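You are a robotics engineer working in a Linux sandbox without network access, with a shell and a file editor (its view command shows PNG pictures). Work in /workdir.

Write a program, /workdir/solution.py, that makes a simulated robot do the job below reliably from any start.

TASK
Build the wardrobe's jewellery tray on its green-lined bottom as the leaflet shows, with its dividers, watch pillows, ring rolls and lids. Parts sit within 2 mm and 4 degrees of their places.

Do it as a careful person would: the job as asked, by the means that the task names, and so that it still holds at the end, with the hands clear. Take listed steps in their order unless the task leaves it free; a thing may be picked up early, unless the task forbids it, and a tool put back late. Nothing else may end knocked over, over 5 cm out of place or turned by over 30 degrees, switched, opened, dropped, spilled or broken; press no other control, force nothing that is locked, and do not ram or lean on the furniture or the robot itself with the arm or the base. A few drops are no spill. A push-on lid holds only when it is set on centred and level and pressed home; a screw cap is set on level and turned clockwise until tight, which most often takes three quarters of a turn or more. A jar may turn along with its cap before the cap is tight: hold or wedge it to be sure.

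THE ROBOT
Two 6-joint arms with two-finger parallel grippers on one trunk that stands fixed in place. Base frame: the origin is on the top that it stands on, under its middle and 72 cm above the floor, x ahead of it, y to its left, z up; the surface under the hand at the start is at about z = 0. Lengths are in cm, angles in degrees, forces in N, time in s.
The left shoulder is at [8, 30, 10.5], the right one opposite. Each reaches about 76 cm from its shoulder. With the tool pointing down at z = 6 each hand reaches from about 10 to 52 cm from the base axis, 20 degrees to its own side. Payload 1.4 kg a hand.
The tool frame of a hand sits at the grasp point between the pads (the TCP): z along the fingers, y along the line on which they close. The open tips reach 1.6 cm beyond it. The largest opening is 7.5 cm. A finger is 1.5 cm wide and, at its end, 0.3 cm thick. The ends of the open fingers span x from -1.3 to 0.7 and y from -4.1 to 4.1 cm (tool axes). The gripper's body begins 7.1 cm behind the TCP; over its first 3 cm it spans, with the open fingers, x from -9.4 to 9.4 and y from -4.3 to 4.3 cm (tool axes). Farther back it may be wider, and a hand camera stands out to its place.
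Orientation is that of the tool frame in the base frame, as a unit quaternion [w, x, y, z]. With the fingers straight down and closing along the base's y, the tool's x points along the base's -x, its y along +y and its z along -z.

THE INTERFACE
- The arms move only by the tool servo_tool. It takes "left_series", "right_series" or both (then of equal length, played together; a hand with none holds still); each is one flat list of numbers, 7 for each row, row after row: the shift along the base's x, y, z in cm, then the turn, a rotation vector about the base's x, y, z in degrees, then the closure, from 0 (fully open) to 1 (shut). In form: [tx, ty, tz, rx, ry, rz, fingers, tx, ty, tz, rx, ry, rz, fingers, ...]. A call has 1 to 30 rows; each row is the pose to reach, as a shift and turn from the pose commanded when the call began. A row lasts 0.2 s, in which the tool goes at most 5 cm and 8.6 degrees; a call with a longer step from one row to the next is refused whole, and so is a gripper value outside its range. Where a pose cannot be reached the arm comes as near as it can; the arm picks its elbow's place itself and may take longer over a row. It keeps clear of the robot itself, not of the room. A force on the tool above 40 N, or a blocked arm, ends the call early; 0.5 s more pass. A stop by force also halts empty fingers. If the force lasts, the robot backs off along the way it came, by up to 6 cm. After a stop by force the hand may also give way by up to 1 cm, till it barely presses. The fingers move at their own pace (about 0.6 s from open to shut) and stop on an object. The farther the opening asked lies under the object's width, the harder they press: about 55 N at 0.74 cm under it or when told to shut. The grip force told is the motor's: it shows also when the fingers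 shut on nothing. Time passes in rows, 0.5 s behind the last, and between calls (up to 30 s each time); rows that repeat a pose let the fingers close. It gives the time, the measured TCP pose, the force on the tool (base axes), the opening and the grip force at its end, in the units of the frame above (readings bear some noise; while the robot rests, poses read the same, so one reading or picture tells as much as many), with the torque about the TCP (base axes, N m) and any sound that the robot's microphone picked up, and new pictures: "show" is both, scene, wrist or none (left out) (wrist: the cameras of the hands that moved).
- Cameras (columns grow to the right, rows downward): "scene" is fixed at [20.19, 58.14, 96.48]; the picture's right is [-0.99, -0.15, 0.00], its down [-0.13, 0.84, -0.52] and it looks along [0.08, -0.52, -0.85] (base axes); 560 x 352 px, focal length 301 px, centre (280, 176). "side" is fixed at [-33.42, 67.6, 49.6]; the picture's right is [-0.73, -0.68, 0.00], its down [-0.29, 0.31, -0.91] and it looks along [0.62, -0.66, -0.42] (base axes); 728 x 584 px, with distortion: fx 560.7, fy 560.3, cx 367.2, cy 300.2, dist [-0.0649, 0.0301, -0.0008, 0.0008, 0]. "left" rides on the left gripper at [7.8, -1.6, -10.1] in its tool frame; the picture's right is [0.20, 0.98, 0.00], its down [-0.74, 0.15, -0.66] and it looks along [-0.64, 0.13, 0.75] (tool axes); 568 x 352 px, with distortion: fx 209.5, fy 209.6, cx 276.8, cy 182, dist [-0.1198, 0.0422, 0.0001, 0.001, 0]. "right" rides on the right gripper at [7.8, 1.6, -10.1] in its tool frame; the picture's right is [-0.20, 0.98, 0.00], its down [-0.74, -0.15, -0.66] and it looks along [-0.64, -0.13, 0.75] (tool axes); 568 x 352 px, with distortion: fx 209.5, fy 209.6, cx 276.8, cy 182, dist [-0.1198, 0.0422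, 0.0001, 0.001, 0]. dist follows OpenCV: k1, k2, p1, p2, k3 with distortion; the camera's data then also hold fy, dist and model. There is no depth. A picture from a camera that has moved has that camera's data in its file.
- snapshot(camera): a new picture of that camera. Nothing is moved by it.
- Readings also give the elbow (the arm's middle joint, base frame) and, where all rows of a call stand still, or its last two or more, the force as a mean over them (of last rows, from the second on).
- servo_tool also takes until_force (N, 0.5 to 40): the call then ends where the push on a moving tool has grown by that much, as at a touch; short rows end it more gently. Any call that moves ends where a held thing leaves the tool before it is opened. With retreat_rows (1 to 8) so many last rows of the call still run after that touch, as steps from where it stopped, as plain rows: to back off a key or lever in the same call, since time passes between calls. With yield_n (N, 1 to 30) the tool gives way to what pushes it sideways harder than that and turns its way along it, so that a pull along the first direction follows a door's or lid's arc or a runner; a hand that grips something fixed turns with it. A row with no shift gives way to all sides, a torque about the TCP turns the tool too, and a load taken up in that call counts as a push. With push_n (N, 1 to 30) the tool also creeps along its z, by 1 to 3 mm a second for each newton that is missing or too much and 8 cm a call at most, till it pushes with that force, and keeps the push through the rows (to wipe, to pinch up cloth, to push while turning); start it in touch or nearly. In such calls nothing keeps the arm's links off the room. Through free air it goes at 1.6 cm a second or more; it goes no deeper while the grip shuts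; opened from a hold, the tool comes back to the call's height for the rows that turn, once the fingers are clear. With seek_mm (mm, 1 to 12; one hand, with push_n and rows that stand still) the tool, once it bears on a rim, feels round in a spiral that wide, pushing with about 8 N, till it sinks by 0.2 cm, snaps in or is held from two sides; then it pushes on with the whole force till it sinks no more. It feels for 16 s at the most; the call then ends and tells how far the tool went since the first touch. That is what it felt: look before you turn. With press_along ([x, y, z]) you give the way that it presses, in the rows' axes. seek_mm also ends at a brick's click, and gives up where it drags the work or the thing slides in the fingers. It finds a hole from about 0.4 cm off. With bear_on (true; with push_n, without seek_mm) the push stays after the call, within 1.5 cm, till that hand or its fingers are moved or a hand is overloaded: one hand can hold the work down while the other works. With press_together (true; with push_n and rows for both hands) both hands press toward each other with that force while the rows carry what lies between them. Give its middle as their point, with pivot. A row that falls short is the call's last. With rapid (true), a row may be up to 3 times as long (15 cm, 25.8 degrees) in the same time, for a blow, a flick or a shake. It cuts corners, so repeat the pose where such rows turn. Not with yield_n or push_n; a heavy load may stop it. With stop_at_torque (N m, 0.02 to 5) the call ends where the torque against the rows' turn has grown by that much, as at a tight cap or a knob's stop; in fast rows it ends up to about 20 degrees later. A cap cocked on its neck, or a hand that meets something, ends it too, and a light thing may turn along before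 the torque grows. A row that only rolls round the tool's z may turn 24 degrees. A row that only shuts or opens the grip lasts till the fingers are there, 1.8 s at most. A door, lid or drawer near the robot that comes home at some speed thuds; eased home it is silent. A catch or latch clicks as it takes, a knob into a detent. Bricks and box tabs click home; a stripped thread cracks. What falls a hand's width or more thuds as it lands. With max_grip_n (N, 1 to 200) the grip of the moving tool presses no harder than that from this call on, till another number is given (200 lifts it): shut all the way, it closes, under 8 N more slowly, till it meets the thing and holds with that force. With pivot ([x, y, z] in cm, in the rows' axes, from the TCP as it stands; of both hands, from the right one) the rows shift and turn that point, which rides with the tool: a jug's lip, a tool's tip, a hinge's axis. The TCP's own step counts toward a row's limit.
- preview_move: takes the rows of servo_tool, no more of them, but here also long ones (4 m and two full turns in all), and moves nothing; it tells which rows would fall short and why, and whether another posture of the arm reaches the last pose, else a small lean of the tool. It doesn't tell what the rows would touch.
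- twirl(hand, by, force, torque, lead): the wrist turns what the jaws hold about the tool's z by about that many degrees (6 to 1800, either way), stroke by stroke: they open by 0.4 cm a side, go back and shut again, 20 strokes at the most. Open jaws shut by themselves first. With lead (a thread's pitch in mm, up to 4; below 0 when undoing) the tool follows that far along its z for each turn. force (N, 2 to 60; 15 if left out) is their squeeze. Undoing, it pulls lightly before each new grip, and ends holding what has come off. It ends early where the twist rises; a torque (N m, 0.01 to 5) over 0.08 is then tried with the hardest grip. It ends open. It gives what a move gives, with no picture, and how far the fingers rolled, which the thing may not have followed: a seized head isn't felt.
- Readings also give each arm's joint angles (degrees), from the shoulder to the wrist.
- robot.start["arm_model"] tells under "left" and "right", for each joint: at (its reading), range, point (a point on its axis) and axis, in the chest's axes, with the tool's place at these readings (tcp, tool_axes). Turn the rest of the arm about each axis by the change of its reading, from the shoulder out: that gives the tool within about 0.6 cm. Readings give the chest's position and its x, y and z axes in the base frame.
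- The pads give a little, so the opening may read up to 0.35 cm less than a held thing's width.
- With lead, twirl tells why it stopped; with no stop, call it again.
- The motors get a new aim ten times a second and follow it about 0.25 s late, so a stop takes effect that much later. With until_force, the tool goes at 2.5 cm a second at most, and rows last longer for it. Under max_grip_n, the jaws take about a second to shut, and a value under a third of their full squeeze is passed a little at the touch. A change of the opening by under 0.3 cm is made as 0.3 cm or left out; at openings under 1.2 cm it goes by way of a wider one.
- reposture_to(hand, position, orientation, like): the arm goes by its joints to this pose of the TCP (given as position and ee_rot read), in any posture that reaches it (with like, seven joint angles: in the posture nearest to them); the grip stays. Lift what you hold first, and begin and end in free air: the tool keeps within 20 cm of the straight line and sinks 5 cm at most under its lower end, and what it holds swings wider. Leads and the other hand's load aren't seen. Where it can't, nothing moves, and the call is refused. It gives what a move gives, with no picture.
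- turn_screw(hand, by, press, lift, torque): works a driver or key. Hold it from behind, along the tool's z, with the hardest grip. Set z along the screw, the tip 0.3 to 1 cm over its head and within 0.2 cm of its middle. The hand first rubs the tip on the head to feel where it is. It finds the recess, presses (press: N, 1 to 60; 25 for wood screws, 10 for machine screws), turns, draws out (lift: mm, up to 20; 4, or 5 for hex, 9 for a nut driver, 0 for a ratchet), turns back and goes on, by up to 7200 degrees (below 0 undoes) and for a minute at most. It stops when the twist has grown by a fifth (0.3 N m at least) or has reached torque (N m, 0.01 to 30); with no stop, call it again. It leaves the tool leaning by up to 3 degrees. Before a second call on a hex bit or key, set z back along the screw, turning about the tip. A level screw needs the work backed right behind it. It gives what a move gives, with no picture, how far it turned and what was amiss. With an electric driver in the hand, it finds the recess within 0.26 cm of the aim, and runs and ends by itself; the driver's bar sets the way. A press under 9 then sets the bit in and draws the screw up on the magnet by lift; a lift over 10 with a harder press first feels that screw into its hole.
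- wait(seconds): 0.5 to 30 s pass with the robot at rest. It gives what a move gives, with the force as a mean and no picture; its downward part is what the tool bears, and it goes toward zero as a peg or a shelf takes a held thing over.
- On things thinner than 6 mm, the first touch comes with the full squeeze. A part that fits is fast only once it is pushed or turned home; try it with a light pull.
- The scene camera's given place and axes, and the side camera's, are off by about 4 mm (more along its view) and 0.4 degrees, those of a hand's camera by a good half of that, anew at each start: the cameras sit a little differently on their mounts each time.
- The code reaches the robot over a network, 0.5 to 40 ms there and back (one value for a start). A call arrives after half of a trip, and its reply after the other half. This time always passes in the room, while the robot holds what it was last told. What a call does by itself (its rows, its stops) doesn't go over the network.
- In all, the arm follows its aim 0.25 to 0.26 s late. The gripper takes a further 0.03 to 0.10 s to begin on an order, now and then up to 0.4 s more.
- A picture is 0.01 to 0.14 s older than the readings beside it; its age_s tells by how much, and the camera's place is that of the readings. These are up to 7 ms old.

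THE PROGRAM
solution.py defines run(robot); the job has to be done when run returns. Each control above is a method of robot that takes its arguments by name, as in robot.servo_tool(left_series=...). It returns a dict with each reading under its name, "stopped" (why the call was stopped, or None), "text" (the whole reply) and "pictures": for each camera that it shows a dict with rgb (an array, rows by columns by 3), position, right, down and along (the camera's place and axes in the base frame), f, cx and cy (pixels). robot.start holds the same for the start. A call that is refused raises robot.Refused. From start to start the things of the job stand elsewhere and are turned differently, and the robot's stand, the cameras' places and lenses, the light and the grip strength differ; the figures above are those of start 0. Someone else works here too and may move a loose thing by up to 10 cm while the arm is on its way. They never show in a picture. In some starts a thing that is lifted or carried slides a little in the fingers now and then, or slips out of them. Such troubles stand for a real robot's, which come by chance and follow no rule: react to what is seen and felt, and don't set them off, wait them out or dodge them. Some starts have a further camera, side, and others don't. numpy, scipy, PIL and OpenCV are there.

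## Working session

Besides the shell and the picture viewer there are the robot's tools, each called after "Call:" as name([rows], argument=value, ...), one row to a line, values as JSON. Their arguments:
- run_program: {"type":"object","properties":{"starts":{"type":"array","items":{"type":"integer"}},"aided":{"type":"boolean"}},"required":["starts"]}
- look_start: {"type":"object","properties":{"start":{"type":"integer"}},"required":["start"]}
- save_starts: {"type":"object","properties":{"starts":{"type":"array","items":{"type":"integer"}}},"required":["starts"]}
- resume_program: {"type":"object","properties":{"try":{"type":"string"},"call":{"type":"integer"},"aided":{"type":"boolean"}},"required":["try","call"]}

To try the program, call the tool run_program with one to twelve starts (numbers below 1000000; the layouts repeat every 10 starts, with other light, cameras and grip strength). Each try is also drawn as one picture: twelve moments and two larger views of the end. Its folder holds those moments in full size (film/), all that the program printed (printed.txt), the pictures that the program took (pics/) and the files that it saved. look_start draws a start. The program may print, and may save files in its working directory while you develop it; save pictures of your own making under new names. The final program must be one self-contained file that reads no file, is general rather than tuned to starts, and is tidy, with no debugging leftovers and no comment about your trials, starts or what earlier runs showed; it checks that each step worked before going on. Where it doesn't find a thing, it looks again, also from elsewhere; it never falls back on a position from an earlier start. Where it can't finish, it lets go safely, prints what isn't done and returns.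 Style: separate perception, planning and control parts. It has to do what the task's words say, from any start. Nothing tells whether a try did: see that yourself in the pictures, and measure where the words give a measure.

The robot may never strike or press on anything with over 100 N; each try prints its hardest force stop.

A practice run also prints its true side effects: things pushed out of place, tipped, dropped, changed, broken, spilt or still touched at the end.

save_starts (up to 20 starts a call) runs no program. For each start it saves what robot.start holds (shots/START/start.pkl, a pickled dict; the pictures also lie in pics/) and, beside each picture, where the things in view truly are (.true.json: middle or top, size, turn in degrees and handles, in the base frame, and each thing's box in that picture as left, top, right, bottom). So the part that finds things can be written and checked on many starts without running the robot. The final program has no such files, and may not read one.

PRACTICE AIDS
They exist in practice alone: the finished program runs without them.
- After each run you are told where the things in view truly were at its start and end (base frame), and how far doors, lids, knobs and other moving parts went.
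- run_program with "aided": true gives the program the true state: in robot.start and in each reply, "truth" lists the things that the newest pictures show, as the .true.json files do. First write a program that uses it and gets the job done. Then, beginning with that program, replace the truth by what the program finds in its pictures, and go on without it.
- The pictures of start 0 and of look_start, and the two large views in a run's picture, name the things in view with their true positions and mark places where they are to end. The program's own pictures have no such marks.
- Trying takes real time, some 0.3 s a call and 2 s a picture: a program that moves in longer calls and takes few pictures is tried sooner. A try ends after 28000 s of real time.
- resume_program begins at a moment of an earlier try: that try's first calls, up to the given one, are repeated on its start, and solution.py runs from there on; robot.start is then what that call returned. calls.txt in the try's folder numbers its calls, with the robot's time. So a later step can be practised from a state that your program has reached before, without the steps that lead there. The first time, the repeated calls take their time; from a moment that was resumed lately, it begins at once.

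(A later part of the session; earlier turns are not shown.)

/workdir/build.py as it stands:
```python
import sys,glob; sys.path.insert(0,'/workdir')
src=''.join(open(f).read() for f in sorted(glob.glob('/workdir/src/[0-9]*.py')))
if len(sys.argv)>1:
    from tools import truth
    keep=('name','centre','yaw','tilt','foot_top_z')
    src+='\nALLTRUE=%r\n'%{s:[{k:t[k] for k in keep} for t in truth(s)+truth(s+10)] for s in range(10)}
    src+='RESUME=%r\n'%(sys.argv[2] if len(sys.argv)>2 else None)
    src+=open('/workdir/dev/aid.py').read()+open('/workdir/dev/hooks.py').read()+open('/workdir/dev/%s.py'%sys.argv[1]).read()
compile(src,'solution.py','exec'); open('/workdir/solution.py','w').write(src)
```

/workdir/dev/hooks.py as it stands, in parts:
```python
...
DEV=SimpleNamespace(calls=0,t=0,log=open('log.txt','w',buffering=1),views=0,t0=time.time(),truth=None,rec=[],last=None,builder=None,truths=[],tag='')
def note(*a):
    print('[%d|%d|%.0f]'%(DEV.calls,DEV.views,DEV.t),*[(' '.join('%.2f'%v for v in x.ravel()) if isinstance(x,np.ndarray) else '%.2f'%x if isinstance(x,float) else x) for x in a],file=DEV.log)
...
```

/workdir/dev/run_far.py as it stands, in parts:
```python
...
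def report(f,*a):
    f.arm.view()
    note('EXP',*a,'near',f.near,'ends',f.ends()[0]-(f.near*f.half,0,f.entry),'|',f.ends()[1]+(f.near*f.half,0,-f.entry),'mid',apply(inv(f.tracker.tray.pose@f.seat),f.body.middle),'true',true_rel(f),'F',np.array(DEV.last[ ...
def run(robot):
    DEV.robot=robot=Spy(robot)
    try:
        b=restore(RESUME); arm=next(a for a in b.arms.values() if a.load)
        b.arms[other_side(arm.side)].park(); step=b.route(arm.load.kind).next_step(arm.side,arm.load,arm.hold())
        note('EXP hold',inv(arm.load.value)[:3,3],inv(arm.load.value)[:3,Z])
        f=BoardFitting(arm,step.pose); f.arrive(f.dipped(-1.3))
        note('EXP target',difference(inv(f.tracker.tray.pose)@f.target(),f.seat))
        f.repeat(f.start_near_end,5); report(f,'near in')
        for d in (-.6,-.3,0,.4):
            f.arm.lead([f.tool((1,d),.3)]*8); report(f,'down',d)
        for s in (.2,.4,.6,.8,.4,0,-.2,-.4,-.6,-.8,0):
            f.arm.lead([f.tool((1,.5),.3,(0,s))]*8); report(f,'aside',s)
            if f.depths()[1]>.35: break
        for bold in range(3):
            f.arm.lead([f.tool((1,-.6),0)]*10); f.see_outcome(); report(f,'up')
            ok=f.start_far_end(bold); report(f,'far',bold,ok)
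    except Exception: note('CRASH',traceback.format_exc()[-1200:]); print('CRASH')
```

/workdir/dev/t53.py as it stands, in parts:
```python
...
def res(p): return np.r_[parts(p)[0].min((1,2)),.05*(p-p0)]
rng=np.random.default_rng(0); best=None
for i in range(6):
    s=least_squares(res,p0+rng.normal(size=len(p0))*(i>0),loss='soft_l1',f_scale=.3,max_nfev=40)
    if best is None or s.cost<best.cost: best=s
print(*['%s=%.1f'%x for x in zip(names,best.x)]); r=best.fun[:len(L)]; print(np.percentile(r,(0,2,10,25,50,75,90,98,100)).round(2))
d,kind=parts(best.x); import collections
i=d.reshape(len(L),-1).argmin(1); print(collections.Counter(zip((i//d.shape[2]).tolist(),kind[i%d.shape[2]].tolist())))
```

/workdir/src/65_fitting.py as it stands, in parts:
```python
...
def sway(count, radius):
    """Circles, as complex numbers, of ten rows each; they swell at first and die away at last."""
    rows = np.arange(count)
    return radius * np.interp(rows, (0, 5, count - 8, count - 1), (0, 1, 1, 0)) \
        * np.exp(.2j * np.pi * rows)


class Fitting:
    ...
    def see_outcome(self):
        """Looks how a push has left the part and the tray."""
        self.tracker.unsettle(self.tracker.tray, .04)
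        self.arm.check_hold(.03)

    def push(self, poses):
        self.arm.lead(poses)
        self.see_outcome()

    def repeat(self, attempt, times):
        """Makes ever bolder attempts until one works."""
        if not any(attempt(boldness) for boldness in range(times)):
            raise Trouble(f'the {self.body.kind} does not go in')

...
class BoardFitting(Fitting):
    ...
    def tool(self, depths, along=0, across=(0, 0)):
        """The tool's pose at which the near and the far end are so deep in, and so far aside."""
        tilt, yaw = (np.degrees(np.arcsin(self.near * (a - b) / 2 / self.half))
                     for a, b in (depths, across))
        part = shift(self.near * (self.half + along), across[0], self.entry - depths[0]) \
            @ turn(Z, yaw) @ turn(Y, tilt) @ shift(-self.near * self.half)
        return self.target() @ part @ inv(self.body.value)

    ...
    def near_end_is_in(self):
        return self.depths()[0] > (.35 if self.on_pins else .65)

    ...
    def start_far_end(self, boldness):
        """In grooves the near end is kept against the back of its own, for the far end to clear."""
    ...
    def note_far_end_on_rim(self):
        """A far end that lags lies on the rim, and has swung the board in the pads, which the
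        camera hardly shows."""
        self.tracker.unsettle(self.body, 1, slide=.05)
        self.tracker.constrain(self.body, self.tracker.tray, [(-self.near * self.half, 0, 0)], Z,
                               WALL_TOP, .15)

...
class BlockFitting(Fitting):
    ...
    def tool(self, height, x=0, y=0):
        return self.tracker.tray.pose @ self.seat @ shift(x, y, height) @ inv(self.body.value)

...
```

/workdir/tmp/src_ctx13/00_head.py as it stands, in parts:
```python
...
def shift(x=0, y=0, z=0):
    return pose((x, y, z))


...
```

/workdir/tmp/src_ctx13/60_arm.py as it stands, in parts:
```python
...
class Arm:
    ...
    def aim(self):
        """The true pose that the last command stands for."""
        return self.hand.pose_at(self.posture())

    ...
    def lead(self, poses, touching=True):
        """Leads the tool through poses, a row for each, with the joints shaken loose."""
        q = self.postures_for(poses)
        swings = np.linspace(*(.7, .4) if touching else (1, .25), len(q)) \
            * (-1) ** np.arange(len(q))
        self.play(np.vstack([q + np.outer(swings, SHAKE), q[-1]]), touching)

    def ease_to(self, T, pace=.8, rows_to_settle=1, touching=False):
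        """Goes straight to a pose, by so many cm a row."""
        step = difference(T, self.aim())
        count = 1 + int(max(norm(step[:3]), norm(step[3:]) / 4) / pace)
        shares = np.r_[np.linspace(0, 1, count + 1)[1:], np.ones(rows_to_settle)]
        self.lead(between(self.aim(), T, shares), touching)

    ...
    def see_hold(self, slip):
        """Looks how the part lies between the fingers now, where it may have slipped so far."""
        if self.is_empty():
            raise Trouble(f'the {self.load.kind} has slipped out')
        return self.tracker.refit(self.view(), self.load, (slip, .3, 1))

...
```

```bash
cd /workdir; cat runs/044_start166/log.txt | grep -v "  view" | cut -c1-250 | tail -50
```

```text
[463|176|1193] EXP hold 8.57 0.00 3.23 -0.49 0.00 -0.87
[465|177|1196] EXP target 0.01 -0.02 0.00 -0.00 0.00 0.10
[471|180|1210]   start_near_end 0 1.44 -0.00 ok
[472|181|1210] EXP near in near 1.00 ends -0.30 0.04 -1.44 | -0.26 -0.04 0.00 mid -0.21 0.01 5.58 true -0.12 -0.00 5.60 0.00 3.00 F 4.40 5.90 1.30
[474|182|1213] EXP down -0.60 near 1.00 ends -0.06 0.15 -1.30 | 0.00 0.12 0.48 mid 0.07 0.14 5.88 true 0.08 0.00 5.80 0.00 3.00 F 2.80 2.70 -1.10
[476|183|1216] EXP down -0.30 near 1.00 ends -0.07 0.05 -0.82 | -0.01 -0.12 0.93 mid 0.06 -0.03 6.35 true 0.18 -0.10 6.30 0.00 3.00 F 1.60 2.10 0.20
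[478|184|1218] EXP down 0 near 1.00 ends -0.06 0.08 -0.52 | -0.01 -0.05 1.05 mid 0.05 0.01 6.56 true 0.18 -0.10 6.50 0.00 3.00 F 0.90 1.30 -1.30
[480|185|1220] EXP down 0.40 near 1.00 ends -0.05 0.04 -0.54 | -0.03 -0.17 0.56 mid 0.01 -0.07 6.31 true 0.08 -0.10 6.40 0.00 2.00 F -6.60 -7.50 -3.50
[482|186|1223] EXP aside 0.20 near 1.00 ends -0.03 0.08 -0.52 | -0.01 0.09 0.48 mid 0.02 0.09 6.28 true 0.08 0.00 6.30 0.00 2.00 F -0.70 0.50 -0.30
[484|187|1225] EXP aside 0.40 near 1.00 ends -0.04 0.05 -0.38 | -0.02 0.25 0.57 mid 0.00 0.15 6.39 true 0.08 0.10 6.40 -1.00 2.00 F -2.60 -3.10 -2.30
[486|188|1228] EXP aside 0.60 near 1.00 ends -0.01 0.13 -0.69 | 0.01 0.61 0.26 mid 0.04 0.37 6.08 true 0.08 0.20 6.10 -1.00 2.00 F 4.00 5.10 0.90
[488|189|1230] EXP aside 0.80 near 1.00 ends -0.06 0.06 -0.73 | -0.03 0.64 0.19 mid -0.01 0.35 6.03 true 0.08 0.30 6.10 -1.00 2.00 F -0.20 0.70 -0.40
[490|190|1233] EXP aside 0.40 near 1.00 ends -0.06 0.01 -0.74 | -0.04 0.33 0.12 mid -0.02 0.17 5.99 true 0.08 0.10 6.00 -1.00 1.00 F -1.50 -1.80 -1.40
[492|191|1235] EXP aside 0 near 1.00 ends -0.01 0.11 -0.75 | 0.01 0.12 0.13 mid 0.03 0.11 5.99 true 0.08 0.00 6.00 0.00 2.00 F -3.20 -3.10 -1.00
[494|192|1238] EXP aside -0.20 near 1.00 ends -0.04 0.07 -0.70 | -0.02 -0.22 0.18 mid 0.00 -0.07 6.04 true 0.08 -0.20 6.00 1.00 1.00 F 1.90 2.30 1.20
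[496|193|1240] EXP aside -0.40 near 1.00 ends -0.05 0.06 -0.71 | -0.03 -0.37 0.17 mid -0.01 -0.15 6.03 true 0.08 -0.20 6.00 1.00 1.00 F -0.70 -1.80 -0.50
[498|194|1242] EXP aside -0.60 near 1.00 ends -0.03 0.11 -0.73 | -0.01 -0.45 0.15 mid 0.01 -0.17 6.01 true 0.09 -0.30 6.00 1.00 1.00 F -2.80 -2.30 -1.00
[500|195|1245] EXP aside -0.80 near 1.00 ends -0.04 0.08 -0.72 | -0.01 -0.83 0.16 mid 0.01 -0.37 6.02 true 0.09 -0.40 6.00 2.00 2.00 F 3.40 3.90 1.60
[502|196|1247] EXP aside 0 near 1.00 ends -0.13 0.09 -0.79 | -0.11 -0.31 0.14 mid -0.08 -0.11 5.97 true -0.02 -0.20 6.00 1.00 2.00 F 3.00 4.00 1.20
[505|198|1250] EXP up near 1.00 ends -0.23 -0.08 -1.27 | -0.17 -0.37 0.35 mid -0.11 -0.22 5.84 true 0.08 -0.20 5.80 0.00 3.00 F 2.80 3.60 -0.10
[508|199|1263]   RIM 0.83 0.27
[508|199|1263]   start_far_end 0 0.88 0.00 AGAIN
[509|200|1263] EXP far 0 False near 1.00 ends -0.28 0.04 -0.88 | -0.27 -0.01 -0.00 mid -0.24 0.01 5.86 true -0.12 -0.00 5.80 0.00 1.00 F 0.70 -0.10 1.90
[512|202|1267] EXP up near 1.00 ends -0.22 -0.06 -1.40 | -0.17 -0.15 0.06 mid -0.12 -0.11 5.63 true 0.08 -0.10 5.60 0.00 3.00 F -0.10 0.20 -1.30
[515|203|1280]   RIM 0.84 0.19
[515|203|1280]   start_far_end 1 0.87 0.00 AGAIN
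[516|204|1280] EXP far 1 False near 1.00 ends -0.33 0.02 -0.87 | -0.32 -0.06 -0.00 mid -0.30 -0.03 5.86 true -0.11 -0.00 5.90 0.00 2.00 F 4.20 4.20 3.20
[519|206|1284] EXP up near 1.00 ends -0.21 -0.07 -1.22 | -0.16 -0.20 0.35 mid -0.10 -0.15 5.86 true 0.08 -0.10 5.90 0.00 3.00 F 1.40 1.10 -1.10
[522|207|1297]   RIM 0.97 -0.01
[522|207|1297]   start_far_end 2 0.97 -0.00 AGAIN
[523|208|1297] EXP far 2 False near 1.00 ends -0.82 0.13 -0.97 | -0.80 -0.17 0.00 mid -0.77 -0.05 5.81 true -0.51 -0.00 5.90 0.00 2.00 F 1.00 0.70 0.60
```

```bash
cd /workdir; python - <<'E'
s=open('dev/run_far.py').read()
a=s.index("        for d in (-.6,-.3,0,.4):"); b=s.index("    except Exception")
s=s[:a]+'''        rng=np.random.default_rng(0)
        for rep in range(4):
          for variant in 'ABC':
            t=DEV.t; out=[]
            for bold in range(4):
                ok=far(f,variant,bold); out+=[f.depths(),'|']
                if ok: break
            report(f,variant,bold+1 if ok else 'FAIL','%.0fs'%(DEV.t-t),*out)
            arm.lead([f.tool((d,d)) for d in np.linspace(1.9,-.8,20)]); f.see_outcome()
            f.repeat(f.start_near_end,5)
'''+s[b:]
s=s.replace("def run(robot):",'''def far(self,variant,boldness):
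    if not self.near_end_is_in(): self.repeat(self.start_near_end,5)
    back=.3+.1*boldness
    if variant in 'AB':
        t=np.linspace(0,1,56); more=.35*boldness+(.3 if variant=='B' else 0)
        depths=np.interp(t,(0,.1,.7,1),(-.6,-.3+more,.8+more,1.9+more/2))
        aside=sway(56,.22+.2*boldness)
        along=np.interp(t,(0,.1,.92,1),(self.short,back,back,0))+np.interp(depths,(.6,1),(0,.7))*aside.real*(variant=='A')
        self.push([self.tool((max(d,1),d),a,(0,s)) for d,a,s in zip(depths,along,aside.imag)])
    else:
        self.arm.lead([self.tool((1,d),a) for d,a in np.linspace((-.6,self.short),(-.3,back),6)])
        for depth in np.arange(-.3,2,.35):
            self.arm.lead([self.tool((max(d,1),d),back,(0,(.22+.2*boldness)*s)) for d,s in zip(np.linspace(depth,depth+.35,10),np.sin(.2*np.pi*np.arange(1,11)))])
            if self.depths()[1]>.45: break
        self.push([self.tool((max(d,1),d),a) for d,a in np.linspace((depth+.35,back),(1.9,0),12)])
    if np.subtract(*self.depths())>.35: self.note_far_end_on_rim()
    return self.depths().min()>1.2
def run(robot):''')
open('dev/run_far.py','w').write(s)
E
python build.py run_far /workdir/runs/042_start166/cp/0462.pkl
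```

```text
(no output)
```

Call:
resume_program(try="042_start166", call=462, aided=true)

```text
start 166: the program ran to its end; ended at 1276 s after 29 calls; force stops 0; side effects: jewel long2 is still touched; picture: runs/045_start166/film.png
truly, at the start (base frame, cm): lined tray bottom middle [33.1, 22.5, 1.2], turned -90.0 degrees; long tray wall middle [4.0, 63.7, 0.6], turned -107.0 degrees; short tray wall middle [18.2, -0.2, 3.2], turned -162.0 degrees; long divider middle [17.1, 53.4, 2.7], turned -113.0 degrees; short divider middle [20.9, -8.8, 2.7], turned 18.0 degrees; watch pillow middle [51.7, 55.1, 1.9], turned 94.0 degrees; ring roll middle [7.6, 14.4, 1.6], turned -151.0 degrees; cell lid middle [44.7, 2.5, 1.3], turned -92.0 degrees; long tray wall middle [13.0, 55.2, 3.2], turned 67.0 degrees; short tray wall middle [19.6, -4.5, 3.2], turned 18.0 degrees; long divider middle [21.3, 51.7, 2.7], turned -113.0 degrees; short divider middle [22.3, -13.1, 2.7], turned 18.0 degrees; watch pillow middle [49.8, 42.2, 1.9], turned 2.0 degrees; ring roll middle [40.4, -23.4, 1.6], turned -69.0 degrees; cell lid middle [36.0, -8.7, 1.3], turned -77.0 degrees; short board holder middle [20.2, -6.7, 1.1], turned -72.0 degrees
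truly, at the end (base frame, cm): lined tray bottom middle [33.1, 22.6, 1.2], turned -90.0 degrees; long tray wall middle [42.1, 22.5, 3.5], turned 90.0 degrees; short tray wall middle [33.3, 35.0, 3.5], turned 180.0 degrees; long divider middle [30.3, 22.6, 3.0], turned 90.0 degrees; short divider middle [20.9, -8.8, 2.7], turned 18.0 degrees; watch pillow middle [51.7, 55.1, 1.9], turned 94.0 degrees; ring roll middle [7.3, 14.5, 1.6], turned -146.0 degrees; cell lid middle [44.7, 2.5, 1.3], turned -92.0 degrees; long tray wall middle [24.2, 22.6, 3.5], turned -90.0 degrees; short tray wall middle [33.1, 10.2, 3.5], turned 0.0 degrees; long divider middle [36.1, 22.5, 5.6], turned 90.0 degrees; short divider middle [22.3, -13.1, 2.7], turned 18.0 degrees; watch pillow middle [49.8, 42.2, 1.9], turned 2.0 degrees; ring roll middle [40.4, -23.4, 1.6], turned -69.0 degrees; cell lid middle [36.0, -8.7, 1.3], turned -77.0 degrees; long board holder middle [15.5, 54.2, 1.1], turned -114.0 degrees
CRASH
```

```bash
cd /workdir; cat runs/045_start166/log.txt | grep -v "  view" | cut -c1-220 | tail -60
```

```text
[463|176|1193] EXP hold 8.57 0.00 3.23 -0.49 0.00 -0.87
[465|177|1196] EXP target 0.01 -0.02 -0.00 -0.00 0.00 0.09
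[471|180|1210]   start_near_end 0 1.41 -0.01 ok
[472|181|1210] EXP near in near 1.00 ends -0.28 0.04 -1.41 | -0.24 -0.03 0.01 mid -0.19 0.02 5.60 true -0.01 0.10 5.60 0.00 3.00 F -1.10 -0.70 -1.70
[478|183|1236]   RIM 1.46 1.09
[481|184|1249]   RIM 0.19 -0.34
[487|187|1262]   start_near_end 0 1.64 0.39 ok
[490|188|1276]   RIM 1.73 1.25
[491|189|1276] EXP A FAIL 66s 1.36 1.09 | 1.64 0.01 | 0.13 -0.00 | 1.94 0.01 | near 1.00 ends -0.37 0.03 -1.94 | -0.29 -0.01 -0.01 mid -0.22 -0.00 5.32 true 0.08 0.10 4.40 0.00 1.00 F -1.00 -0.90 -0.40
[491|189|1276] TROUBLE the right arm does not reach
[491|189|1276] CRASH Traceback (most recent call last):
  File "solution.py", line 3127, in run
    arm.lead([f.tool((d,d)) for d in np.linspace(1.9,-.8,20)]); f.see_outcome()
    ~~~~~~~~^^^^^^^^^^^^^^^^^^^^^^^^^^^^^^^^^^^^^^^^^^^^^^^^^^
  File "solution.py", line 2993, in g
    r=f(s,*a,**k)
  File "solution.py", line 2165, in lead
    q = self.postures_for(poses)
  File "solution.py", line 2137, in postures_for
    raise Trouble(f'the {self.side} arm does not reach')
<run_path>.Trouble: the right arm does not reach
```

```bash
cd /workdir; ls runs | tail -4; cat dev/run_far.py; grep -v CHECK runs/045_start166/log.txt | cut -c1-200 | tail -32 | head -22
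```

```text
042_start169
043_start166
044_start166
045_start166
VERBOSE=False
def true_rel(f):
    b=[t for t in DEV.truth if NAMES.get(t['name'])==BOTTOM][0]
    t=min((t for t in DEV.truth if NAMES.get(t['name'])==f.body.kind),key=lambda t:norm(np.array(t['centre'])-f.body.middle))
    T=flat(*b['centre'][:2],b['centre'][2]-.9,heading(f.tracker.tray.pose))
    return np.r_[apply(inv(f.seat)@inv(T),t['centre']),(t['yaw']-b['yaw']+90)%180-90,t['tilt']]
def report(f,*a):
    f.arm.view()
    note('EXP',*a,'near',f.near,'ends',f.ends()[0]-(f.near*f.half,0,f.entry),'|',f.ends()[1]+(f.near*f.half,0,-f.entry),'mid',apply(inv(f.tracker.tray.pose@f.seat),f.body.middle),'true',true_rel(f),'F',np.array(DEV.last[f.arm.side+'_wrist_force']))
def far(self,variant,boldness):
    if not self.near_end_is_in(): self.repeat(self.start_near_end,5)
    back=.3+.1*boldness
    if variant in 'AB':
        t=np.linspace(0,1,56); more=.35*boldness+(.3 if variant=='B' else 0)
        depths=np.interp(t,(0,.1,.7,1),(-.6,-.3+more,.8+more,1.9+more/2))
        aside=sway(56,.22+.2*boldness)
        along=np.interp(t,(0,.1,.92,1),(self.short,back,back,0))+np.interp(depths,(.6,1),(0,.7))*aside.real*(variant=='A')
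        self.push([self.tool((max(d,1),d),a,(0,s)) for d,a,s in zip(depths,along,aside.imag)])
    else:
        self.arm.lead([self.tool((1,d),a) for d,a in np.linspace((-.6,self.short),(-.3,back),6)])
        for depth in np.arange(-.3,2,.35):
            self.arm.lead([self.tool((max(d,1),d),back,(0,(.22+.2*boldness)*s)) for d,s in zip(np.linspace(depth,depth+.35,10),np.sin(.2*np.pi*np.arange(1,11)))])
            if self.depths()[1]>.45: break
        self.push([self.tool((max(d,1),d),a) for d,a in np.linspace((depth+.35,back),(1.9,0),12)])
    if np.subtract(*self.depths())>.35: self.note_far_end_on_rim()
    return self.depths().min()>1.2
def run(robot):
    DEV.robot=robot=Spy(robot)
    try:
        b=restore(RESUME); arm=next(a for a in b.arms.values() if a.load)
        b.arms[other_side(arm.side)].park(); step=b.route(arm.load.kind).next_step(arm.side,arm.load,arm.hold())
        note('EXP hold',inv(arm.load.value)[:3,3],inv(arm.load.value)[:3,Z])
        f=BoardFitting(arm,step.pose); f.arrive(f.dipped(-1.3))
        note('EXP target',difference(inv(f.tracker.tray.pose)@f.target(),f.seat))
        f.repeat(f.start_near_end,5); report(f,'near in')
        rng=np.random.default_rng(0)
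        for rep in range(4):
          for variant in 'ABC':
            t=DEV.t; out=[]
            for bold in range(4):
                ok=far(f,variant,bold); out+=[f.depths(),'|']
                if ok: break
            report(f,variant,bold+1 if ok else 'FAIL','%.0fs'%(DEV.t-t),*out)
            arm.lead([f.tool((d,d)) for d in np.linspace(1.9,-.8,20)]); f.see_outcome()
            f.repeat(f.start_near_end,5)
    except Exception: note('CRASH',traceback.format_exc()[-1200:]); print('CRASH')
[465|177|1196]   view right ldi H 39/0.94,2/1.00 moved 0.04 0.1 T(-0.2 0.3 -0.1 tilt 3) |
[465|177|1196] EXP target 0.01 -0.02 -0.00 -0.00 0.00 0.09
[467|178|1200]   view right ldi H 40/0.95,2/0.92 moved 0.01 0.0 T(-0.1 0.3 -0.1 tilt 2) |
[469|179|1203]   view right ldi H 41/0.95,2/1.00 moved 0.01 0.0 T(-0.2 0.3 -0.1 tilt 2) |
[471|180|1210]   view right ldi H 31/0.95,0/0.00 moved 0.01 0.1 T(-0.1 0.2 -0.1 tilt 3) |
[471|180|1210]   start_near_end 0 1.41 -0.01 ok
[472|181|1210] EXP near in near 1.00 ends -0.28 0.04 -1.41 | -0.24 -0.03 0.01 mid -0.19 0.02 5.60 true -0.01 0.10 5.60 0.00 3.00 F -1.10 -0.70 -1.70
[475|182|1223]   view right ldi H 31/0.96,0/0.00 moved 0.02 0.1 T(-0.2 0.2 -0.1 tilt 0) |
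[478|183|1236]   view right ldi H 29/0.95,0/0.00 moved 0.01 0.1 T(-0.2 0.2 -0.1 tilt 1) |
[478|183|1236]   RIM 1.46 1.09
[481|184|1249]   view right ldi H 39/0.90,0/0.00 moved 0.05 0.6 T(-0.1 0.2 -0.6 tilt 3) |
[481|184|1249]   RIM 0.19 -0.34
[483|185|1252]   view right ldi H 40/0.93,2/0.60 moved 0.07 0.1 T(-0.1 0.3 -0.5 tilt 0) |
[485|186|1256]   view right ldi H 41/0.94,2/0.68 moved 0.02 0.1 T(-0.1 0.2 -0.5 tilt 1) |
[487|187|1262]   view right ldi H 27/0.96,0/0.00 moved 0.02 0.0 T(-0.1 0.3 -0.5 tilt 0) |
[487|187|1262]   start_near_end 0 1.64 0.39 ok
[490|188|1276]   view right ldi H 27/0.96,0/0.00 moved 0.02 0.0 T(-0.1 0.1 -0.5 tilt 1) |
[490|188|1276]   RIM 1.73 1.25
[491|189|1276] EXP A FAIL 66s 1.36 1.09 | 1.64 0.01 | 0.13 -0.00 | 1.94 0.01 | near 1.00 ends -0.37 0.03 -1.94 | -0.29 -0.01 -0.01 mid -0.22 -0.00 5.32 true 0.08 0.10 4.40 0.00 1.00 F -1.00 -0.90 -0.4
[491|189|1276] TROUBLE the right arm does not reach
[491|189|1276] CRASH Traceback (most recent call last):
  File "solution.py", line 3127, in run
```

```bash
cd /workdir; python - <<'E'
s=open('dev/run_far.py').read()
a=s.index("def far(self"); b=s.index("def run(robot)")
s=s[:a]+'''def far(self,variant,boldness):
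    if variant=='O': return self.start_far_end(boldness)
    if not self.near_end_is_in(): self.repeat(self.start_near_end,5)
    back,radius=.3+.1*boldness,.22+.2*boldness
    self.arm.lead([self.tool((1,d),a) for d,a in np.linspace((-.6,self.short),(-.3,back),6)])
    for depth in np.arange(-.3,1.9,.3):
        self.arm.lead([self.tool((max(d,1),d),back,(0,radius*s)) for d,s in zip(np.linspace(depth,depth+.3,10),np.sin(.2*np.pi*np.arange(1,11)))])
        if self.depths()[1]>.5: break
    note('   rounds',depth,self.depths())
    ds=np.r_[np.linspace(min(depth+.3,1.9),1.9,10),[1.9]*6]
    self.push([self.tool((max(d,1),d),s.real,(0,s.imag)) for d,s in zip(ds,sway(16,.15))])
    if np.subtract(*self.depths())>.35: self.note_far_end_on_rim()
    return self.depths().min()>1.2
'''+s[b:]
a=s.index("        for rep in range(4):"); b=s.index("    except Exception")
s=s[:a]+'''        for rep in range(8):
            variant='C'; t=DEV.t; out=[]
            for bold in range(4):
                ok=far(f,variant,bold); out+=[f.depths(),'|']
                if ok: break
            report(f,variant,bold+1 if ok else 'FAIL','%.0fs'%(DEV.t-t),*out)
            arm.ease_to(shift(z=2.3)@arm.aim(),.2,3,True); arm.see_hold(.1); report(f,'up')
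            f.repeat(f.start_near_end,5)
'''+s[b:]
open('dev/run_far.py','w').write(s)
E
python build.py run_far /workdir/runs/042_start166/cp/0462.pkl
```

```text
(no output)
```

Call:
resume_program(try="042_start166", call=462, aided=true)

```text
start 166: the program ran to its end; ended at 2174 s after 420 calls; force stops 0; side effects: jewel long2 is still touched; picture: runs/046_start166/film.png
truly, at the start (base frame, cm): lined tray bottom middle [33.1, 22.5, 1.2], turned -90.0 degrees; long tray wall middle [4.0, 63.7, 0.6], turned -107.0 degrees; short tray wall middle [18.2, -0.2, 3.2], turned -162.0 degrees; long divider middle [17.1, 53.4, 2.7], turned -113.0 degrees; short divider middle [20.9, -8.8, 2.7], turned 18.0 degrees; watch pillow middle [51.7, 55.1, 1.9], turned 94.0 degrees; ring roll middle [7.6, 14.4, 1.6], turned -151.0 degrees; cell lid middle [44.7, 2.5, 1.3], turned -92.0 degrees; long tray wall middle [13.0, 55.2, 3.2], turned 67.0 degrees; short tray wall middle [19.6, -4.5, 3.2], turned 18.0 degrees; long divider middle [21.3, 51.7, 2.7], turned -113.0 degrees; short divider middle [22.3, -13.1, 2.7], turned 18.0 degrees; watch pillow middle [49.8, 42.2, 1.9], turned 2.0 degrees; ring roll middle [40.4, -23.4, 1.6], turned -69.0 degrees; cell lid middle [36.0, -8.7, 1.3], turned -77.0 degrees; short board holder middle [20.2, -6.7, 1.1], turned -72.0 degrees
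truly, at the end (base frame, cm): lined tray bottom middle [33.2, 22.6, 1.2], turned -90.0 degrees; long tray wall middle [42.1, 22.6, 3.5], turned 90.0 degrees; short tray wall middle [33.2, 35.0, 3.5], turned 180.0 degrees; long divider middle [30.3, 22.6, 3.0], turned 90.0 degrees; short divider middle [20.9, -8.8, 2.7], turned 18.0 degrees; watch pillow middle [51.7, 55.1, 1.9], turned 94.0 degrees; ring roll middle [7.3, 14.5, 1.6], turned -146.0 degrees; cell lid middle [44.7, 2.5, 1.3], turned -92.0 degrees; long tray wall middle [24.3, 22.6, 3.5], turned -90.0 degrees; short tray wall middle [33.2, 10.2, 3.5], turned 0.0 degrees; long divider middle [36.0, 22.2, 8.7], turned 90.0 degrees; short divider middle [22.3, -13.1, 2.7], turned 18.0 degrees; watch pillow middle [49.8, 42.2, 1.9], turned 2.0 degrees; ring roll middle [40.4, -23.4, 1.6], turned -69.0 degrees; cell lid middle [36.0, -8.7, 1.3], turned -77.0 degrees; long board holder middle [15.5, 54.2, 1.1], turned -114.0 degrees
```

```bash
cd /workdir; cat runs/046_start166/log.txt | grep -v "  view" | cut -c1-200 | tail -60
```

```text
[579|211|1457]   start_near_end 0 1.31 -0.15 ok
[587|211|1478]    rounds 1.50 1.04 0.50
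[589|212|1482]   RIM 1.15 0.73
[598|212|1506]    rounds 1.80 0.41 -0.29
[600|213|1510]   RIM 0.21 -0.19
[606|216|1524]   start_near_end 0 0.79 -0.74 ok
[615|216|1548]    rounds 1.80 0.25 -0.43
[617|217|1552]   RIM 0.18 -0.37
[623|220|1566]   start_near_end 0 1.23 -0.26 ok
[632|220|1590]    rounds 1.80 0.29 -0.43
[634|221|1594]   RIM 0.17 -0.50
[635|222|1594] EXP C FAIL 137s 1.26 0.00 | 0.18 -0.00 | 0.11 -0.00 | 0.09 -0.00 | near 1.00 ends 0.09 0.34 -0.09 | 0.09 0.56 0.00 mid 0.04 0.37 6.26 true 0.20 0.40 6.30 -1.00 1.00 F 1.10 0.70 3.70
[638|224|1598] EXP up near 1.00 ends 0.07 0.17 1.13 | 0.08 0.28 0.98 mid 0.01 0.17 7.35 true 0.20 0.20 7.40 0.00 1.00 F -3.20 -2.60 -2.10
[644|227|1612]   start_near_end 0 1.30 -0.24 ok
[653|227|1636]    rounds 1.80 1.12 0.53
[656|229|1640] EXP C 1 28s 1.72 1.46 | near 1.00 ends -0.16 0.04 -1.72 | -0.16 0.02 -1.46 mid -0.19 -0.02 4.71 true 0.10 0.00 4.70 0.00 0.00 F 0.90 1.80 -1.20
[659|231|1644] EXP up near 1.00 ends -0.11 -0.01 0.84 | -0.11 -0.02 1.22 mid -0.13 -0.07 7.33 true 0.10 -0.10 7.40 0.00 0.00 F -5.40 -8.10 -3.40
[665|234|1657]   start_near_end 0 1.08 -0.48 ok
[674|234|1681]    rounds 1.80 0.26 -0.40
[676|235|1685]   RIM 0.19 -0.45
[682|238|1698]   start_near_end 0 0.85 -0.72 ok
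[691|238|1723]    rounds 1.80 0.27 -0.36
[693|239|1727]   RIM 0.21 -0.40
[699|242|1740]   start_near_end 0 1.13 -0.42 ok
[708|242|1764]    rounds 1.80 0.26 -0.63
[710|243|1768]   RIM 0.21 -0.44
[716|246|1782]   start_near_end 0 0.79 -0.77 ok
[725|246|1806]    rounds 1.80 0.23 -0.60
[727|247|1810]   RIM 0.18 -0.51
[728|248|1810] EXP C FAIL 153s 0.12 -0.00 | 0.14 -0.00 | 0.14 -0.00 | 0.10 -0.00 | near 1.00 ends 0.02 0.30 -0.10 | 0.02 0.42 0.00 mid -0.03 0.27 6.25 true 0.30 0.30 6.80 0.00 3.00 F -0.40 0.20 2.20
[731|250|1814] EXP up near 1.00 ends 0.08 0.20 1.02 | 0.08 0.31 0.97 mid 0.01 0.19 7.30 true 0.30 0.20 7.80 0.00 2.00 F -2.50 -3.70 -1.80
[737|253|1827]   start_near_end 0 0.76 -0.83 ok
[746|253|1852]    rounds 1.80 1.22 0.55
[748|254|1856]   RIM 1.35 0.93
[757|254|1880]    rounds 1.80 0.41 -0.33
[759|255|1884]   RIM 0.26 -0.18
[765|258|1897]   start_near_end 0 0.97 -0.60 ok
[774|258|1921]    rounds 1.80 0.31 -0.35
[776|259|1925]   RIM 0.23 -0.36
[782|262|1939]   start_near_end 0 0.76 -0.90 ok
[791|262|1963]    rounds 1.80 0.30 -0.52
[793|263|1967]   RIM 0.21 -0.55
[794|264|1967] EXP C FAIL 140s 1.50 0.00 | 0.23 -0.00 | 0.18 -0.00 | 0.13 -0.00 | near 1.00 ends 0.02 0.33 -0.13 | 0.02 0.46 0.00 mid -0.04 0.31 6.24 true 0.30 0.30 6.70 0.00 2.00 F -5.40 -6.40 -0.40
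[797|266|1971] EXP up near 1.00 ends 0.15 0.19 1.08 | 0.15 0.23 0.95 mid 0.07 0.14 7.32 true 0.40 0.10 7.80 0.00 1.00 F -3.80 -5.80 -1.50
[803|269|1984]   start_near_end 0 0.74 -0.89 ok
[812|269|2009]    rounds 1.80 0.28 -0.54
[814|270|2012]   RIM 0.19 -0.60
[820|273|2026]   start_near_end 0 0.75 -0.92 ok
[829|273|2050]    rounds 1.80 0.24 -0.62
[831|274|2054]   RIM 0.18 -0.59
[837|277|2068]   start_near_end 0 0.73 -0.95 ok
[846|277|2092]    rounds 1.80 0.21 -0.68
[848|278|2096]   RIM 0.16 -0.73
[854|281|2109]   start_near_end 0 0.64 -0.94 AGAIN
[861|284|2128]   start_near_end 1 0.68 -0.90 ok
[870|284|2152]    rounds 1.80 0.24 -0.60
[872|285|2156]   RIM 0.16 -0.71
[873|286|2156] EXP C FAIL 172s 0.10 -0.00 | 0.09 -0.00 | 0.05 -0.00 | 0.05 -0.00 | near 1.00 ends -0.17 0.45 -0.05 | -0.17 0.44 0.00 mid -0.24 0.34 6.27 true 0.10 0.20 7.50 0.00 6.00 F 1.20 0.60 3.60
[876|288|2161] EXP up near 1.00 ends 0.01 0.20 0.87 | 0.01 0.21 0.59 mid -0.09 0.13 7.03 true 0.30 0.00 8.20 0.00 4.00 F -2.00 -3.80 -1.10
[882|291|2174]   start_near_end 0 0.68 -1.07 ok
```

```bash
cd /workdir; python - <<'E'
s=open('dev/run_far.py').read()
a=s.index("def far(self"); b=s.index("def run(robot)")
s=s[:a]+'''def far(self,fade,boldness):
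    if not self.near_end_is_in(): self.repeat(self.start_near_end,5)
    knots=np.array([0,6,33,33+fade,46+fade]); rows=np.arange(knots[-1]+1); back=.3+.1*boldness
    depths=np.interp(rows,knots,(-.6,-.3,.6,1,1.9))
    aside=sway(len(rows),.22+.2*boldness)
    along=np.interp(rows,knots,(self.short,back,back,0,0))+np.interp(depths,(.6,1),(0,.7))*aside.real
    self.push([self.tool((max(d,1),d),a,(0,s)) for d,a,s in zip(depths,along,aside.imag)])
    return self.depths().min()>1.2
'''+s[b:]
a=s.index("        for rep in range(8):"); b=s.index("    except Exception")
s=s[:a]+'''        for rep in range(5):
          for fade in (42,24,9):
            t=DEV.t; ok=far(f,fade,0)
            report(f,fade,ok,f.depths())
            arm.ease_to(shift(z=2.3)@arm.aim(),.2,3,True); arm.see_hold(.1)
            f.repeat(f.start_near_end,5)
'''+s[b:]
open('dev/run_far.py','w').write(s)
E
python build.py run_far /workdir/runs/042_start166/cp/0462.pkl
```

```text
(no output)
```

Call:
resume_program(try="042_start166", call=462, aided=true)

```text
start 166: the program ran to its end; ended at 1720 s after 200 calls; force stops 0; side effects: jewel long2 is still touched; picture: runs/047_start166/film.png
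truly, at the start (base frame, cm): lined tray bottom middle [33.1, 22.5, 1.2], turned -90.0 degrees; long tray wall middle [4.0, 63.7, 0.6], turned -107.0 degrees; short tray wall middle [18.2, -0.2, 3.2], turned -162.0 degrees; long divider middle [17.1, 53.4, 2.7], turned -113.0 degrees; short divider middle [20.9, -8.8, 2.7], turned 18.0 degrees; watch pillow middle [51.7, 55.1, 1.9], turned 94.0 degrees; ring roll middle [7.6, 14.4, 1.6], turned -151.0 degrees; cell lid middle [44.7, 2.5, 1.3], turned -92.0 degrees; long tray wall middle [13.0, 55.2, 3.2], turned 67.0 degrees; short tray wall middle [19.6, -4.5, 3.2], turned 18.0 degrees; long divider middle [21.3, 51.7, 2.7], turned -113.0 degrees; short divider middle [22.3, -13.1, 2.7], turned 18.0 degrees; watch pillow middle [49.8, 42.2, 1.9], turned 2.0 degrees; ring roll middle [40.4, -23.4, 1.6], turned -69.0 degrees; cell lid middle [36.0, -8.7, 1.3], turned -77.0 degrees; short board holder middle [20.2, -6.7, 1.1], turned -72.0 degrees
truly, at the end (base frame, cm): lined tray bottom middle [33.2, 22.5, 1.2], turned -90.0 degrees; long tray wall middle [42.1, 22.5, 3.5], turned 90.0 degrees; short tray wall middle [33.1, 34.9, 3.5], turned 180.0 degrees; long divider middle [30.2, 22.5, 3.0], turned 90.0 degrees; short divider middle [20.9, -8.8, 2.7], turned 18.0 degrees; watch pillow middle [51.7, 55.1, 1.9], turned 94.0 degrees; ring roll middle [7.3, 14.5, 1.6], turned -146.0 degrees; cell lid middle [44.7, 2.5, 1.3], turned -92.0 degrees; long tray wall middle [24.2, 22.6, 3.5], turned -90.0 degrees; short tray wall middle [33.2, 10.1, 3.5], turned 0.0 degrees; long divider middle [36.0, 22.3, 7.5], turned 90.0 degrees; short divider middle [22.3, -13.1, 2.7], turned 18.0 degrees; watch pillow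 middle [49.8, 42.2, 1.9], turned 2.0 degrees; ring roll middle [40.4, -23.4, 1.6], turned -69.0 degrees; cell lid middle [36.0, -8.7, 1.3], turned -77.0 degrees; long board holder middle [15.5, 54.2, 1.1], turned -114.0 degrees
```

```bash
cd /workdir; cat runs/047_start166/log.txt | grep -E "EXP|TROUB|CRASH" | cut -c1-190 | tail -60
```

```text
[463|176|1193] EXP hold 8.57 0.00 3.23 -0.49 0.00 -0.87
[465|177|1196] EXP target 0.01 -0.02 -0.00 -0.00 -0.00 0.10
[472|181|1210] EXP near in near 1.00 ends -0.31 0.04 -1.46 | -0.27 -0.04 0.01 mid -0.21 0.01 5.58 true -0.11 -0.00 5.60 0.00 3.00 F -0.20 0.40 -1.00
[477|183|1230] EXP 42 False 0.77 0.28 near 1.00 ends -0.24 0.03 -0.77 | -0.24 -0.01 -0.28 mid -0.24 0.01 5.77 true -0.12 -0.00 5.90 0.00 1.00 F 5.30 4.30 4.30
[490|189|1264] EXP 24 True 1.57 1.33 near 1.00 ends -0.09 0.00 -1.57 | -0.09 -0.01 -1.33 mid -0.11 -0.02 4.85 true 0.09 0.00 5.00 0.00 1.00 F 0.80 0.40 -0.50
[502|195|1295] EXP 9 False 1.02 0.66 near 1.00 ends -0.09 0.04 -1.02 | -0.09 0.02 -0.66 mid -0.10 0.00 5.46 true 0.09 0.00 5.60 0.00 1.00 F 1.80 2.00 0.60
[515|201|1332] EXP 42 False 0.94 0.56 near 1.00 ends -0.12 0.04 -0.94 | -0.11 0.04 -0.56 mid -0.12 0.01 5.55 true 0.09 0.00 5.70 0.00 1.00 F 0.70 -0.80 -0.90
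[528|207|1366] EXP 24 True 1.68 1.45 near 1.00 ends -0.12 0.03 -1.68 | -0.12 0.04 -1.45 mid -0.13 0.01 4.73 true 0.09 0.00 5.00 0.00 1.00 F 1.60 2.30 -0.50
[540|213|1396] EXP 9 True 1.56 1.22 near 1.00 ends -0.12 0.04 -1.56 | -0.12 0.06 -1.22 mid -0.13 0.01 4.91 true 0.09 0.00 5.20 0.00 2.00 F 1.00 2.30 0.40
[553|219|1434] EXP 42 False 1.05 0.67 near 1.00 ends -0.11 0.02 -1.05 | -0.11 0.07 -0.67 mid -0.12 0.00 5.44 true 0.09 0.00 5.70 0.00 2.00 F -3.60 -3.90 -1.60
[566|225|1468] EXP 24 False 1.09 0.71 near 1.00 ends -0.19 0.04 -1.09 | -0.19 0.05 -0.71 mid -0.20 -0.01 5.40 true 0.09 0.00 5.70 0.00 2.00 F -3.40 -4.60 -2.30
[578|231|1498] EXP 9 True 1.65 1.34 near 1.00 ends -0.14 0.04 -1.65 | -0.14 0.10 -1.34 mid -0.15 0.02 4.80 true 0.09 0.00 5.20 0.00 2.00 F 2.70 2.30 1.20
[591|237|1536] EXP 42 False 1.45 1.15 near 1.00 ends -0.14 0.04 -1.45 | -0.14 0.10 -1.15 mid -0.15 0.01 5.00 true 0.09 0.00 5.40 0.00 2.00 F 5.30 5.10 1.60
[604|243|1570] EXP 24 True 1.56 1.25 near 1.00 ends -0.14 0.05 -1.56 | -0.14 0.10 -1.25 mid -0.15 0.01 4.90 true 0.19 0.00 5.30 0.00 2.00 F -2.90 -2.60 -1.60
[616|249|1601] EXP 9 True 1.71 1.37 near 1.00 ends -0.16 0.04 -1.71 | -0.16 0.13 -1.37 mid -0.17 0.03 4.76 true 0.19 0.00 5.20 0.00 2.00 F 4.40 5.30 0.80
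[629|255|1639] EXP 42 False 1.41 1.06 near 1.00 ends -0.16 0.05 -1.41 | -0.15 0.10 -1.06 mid -0.17 0.01 5.06 true 0.09 0.00 5.50 0.00 2.00 F -1.50 -2.80 -1.50
[642|261|1672] EXP 24 False 1.11 0.64 near 1.00 ends -0.14 0.05 -1.11 | -0.13 0.05 -0.64 mid -0.14 -0.01 5.43 true 0.09 0.00 5.90 0.00 3.00 F 1.40 2.00 1.70
[654|267|1703] EXP 9 False 1.34 0.99 near 1.00 ends -0.18 0.06 -1.34 | -0.18 0.12 -0.99 mid -0.19 0.02 5.13 true 0.09 -0.10 5.60 0.00 2.00 F 2.90 2.80 1.20
```

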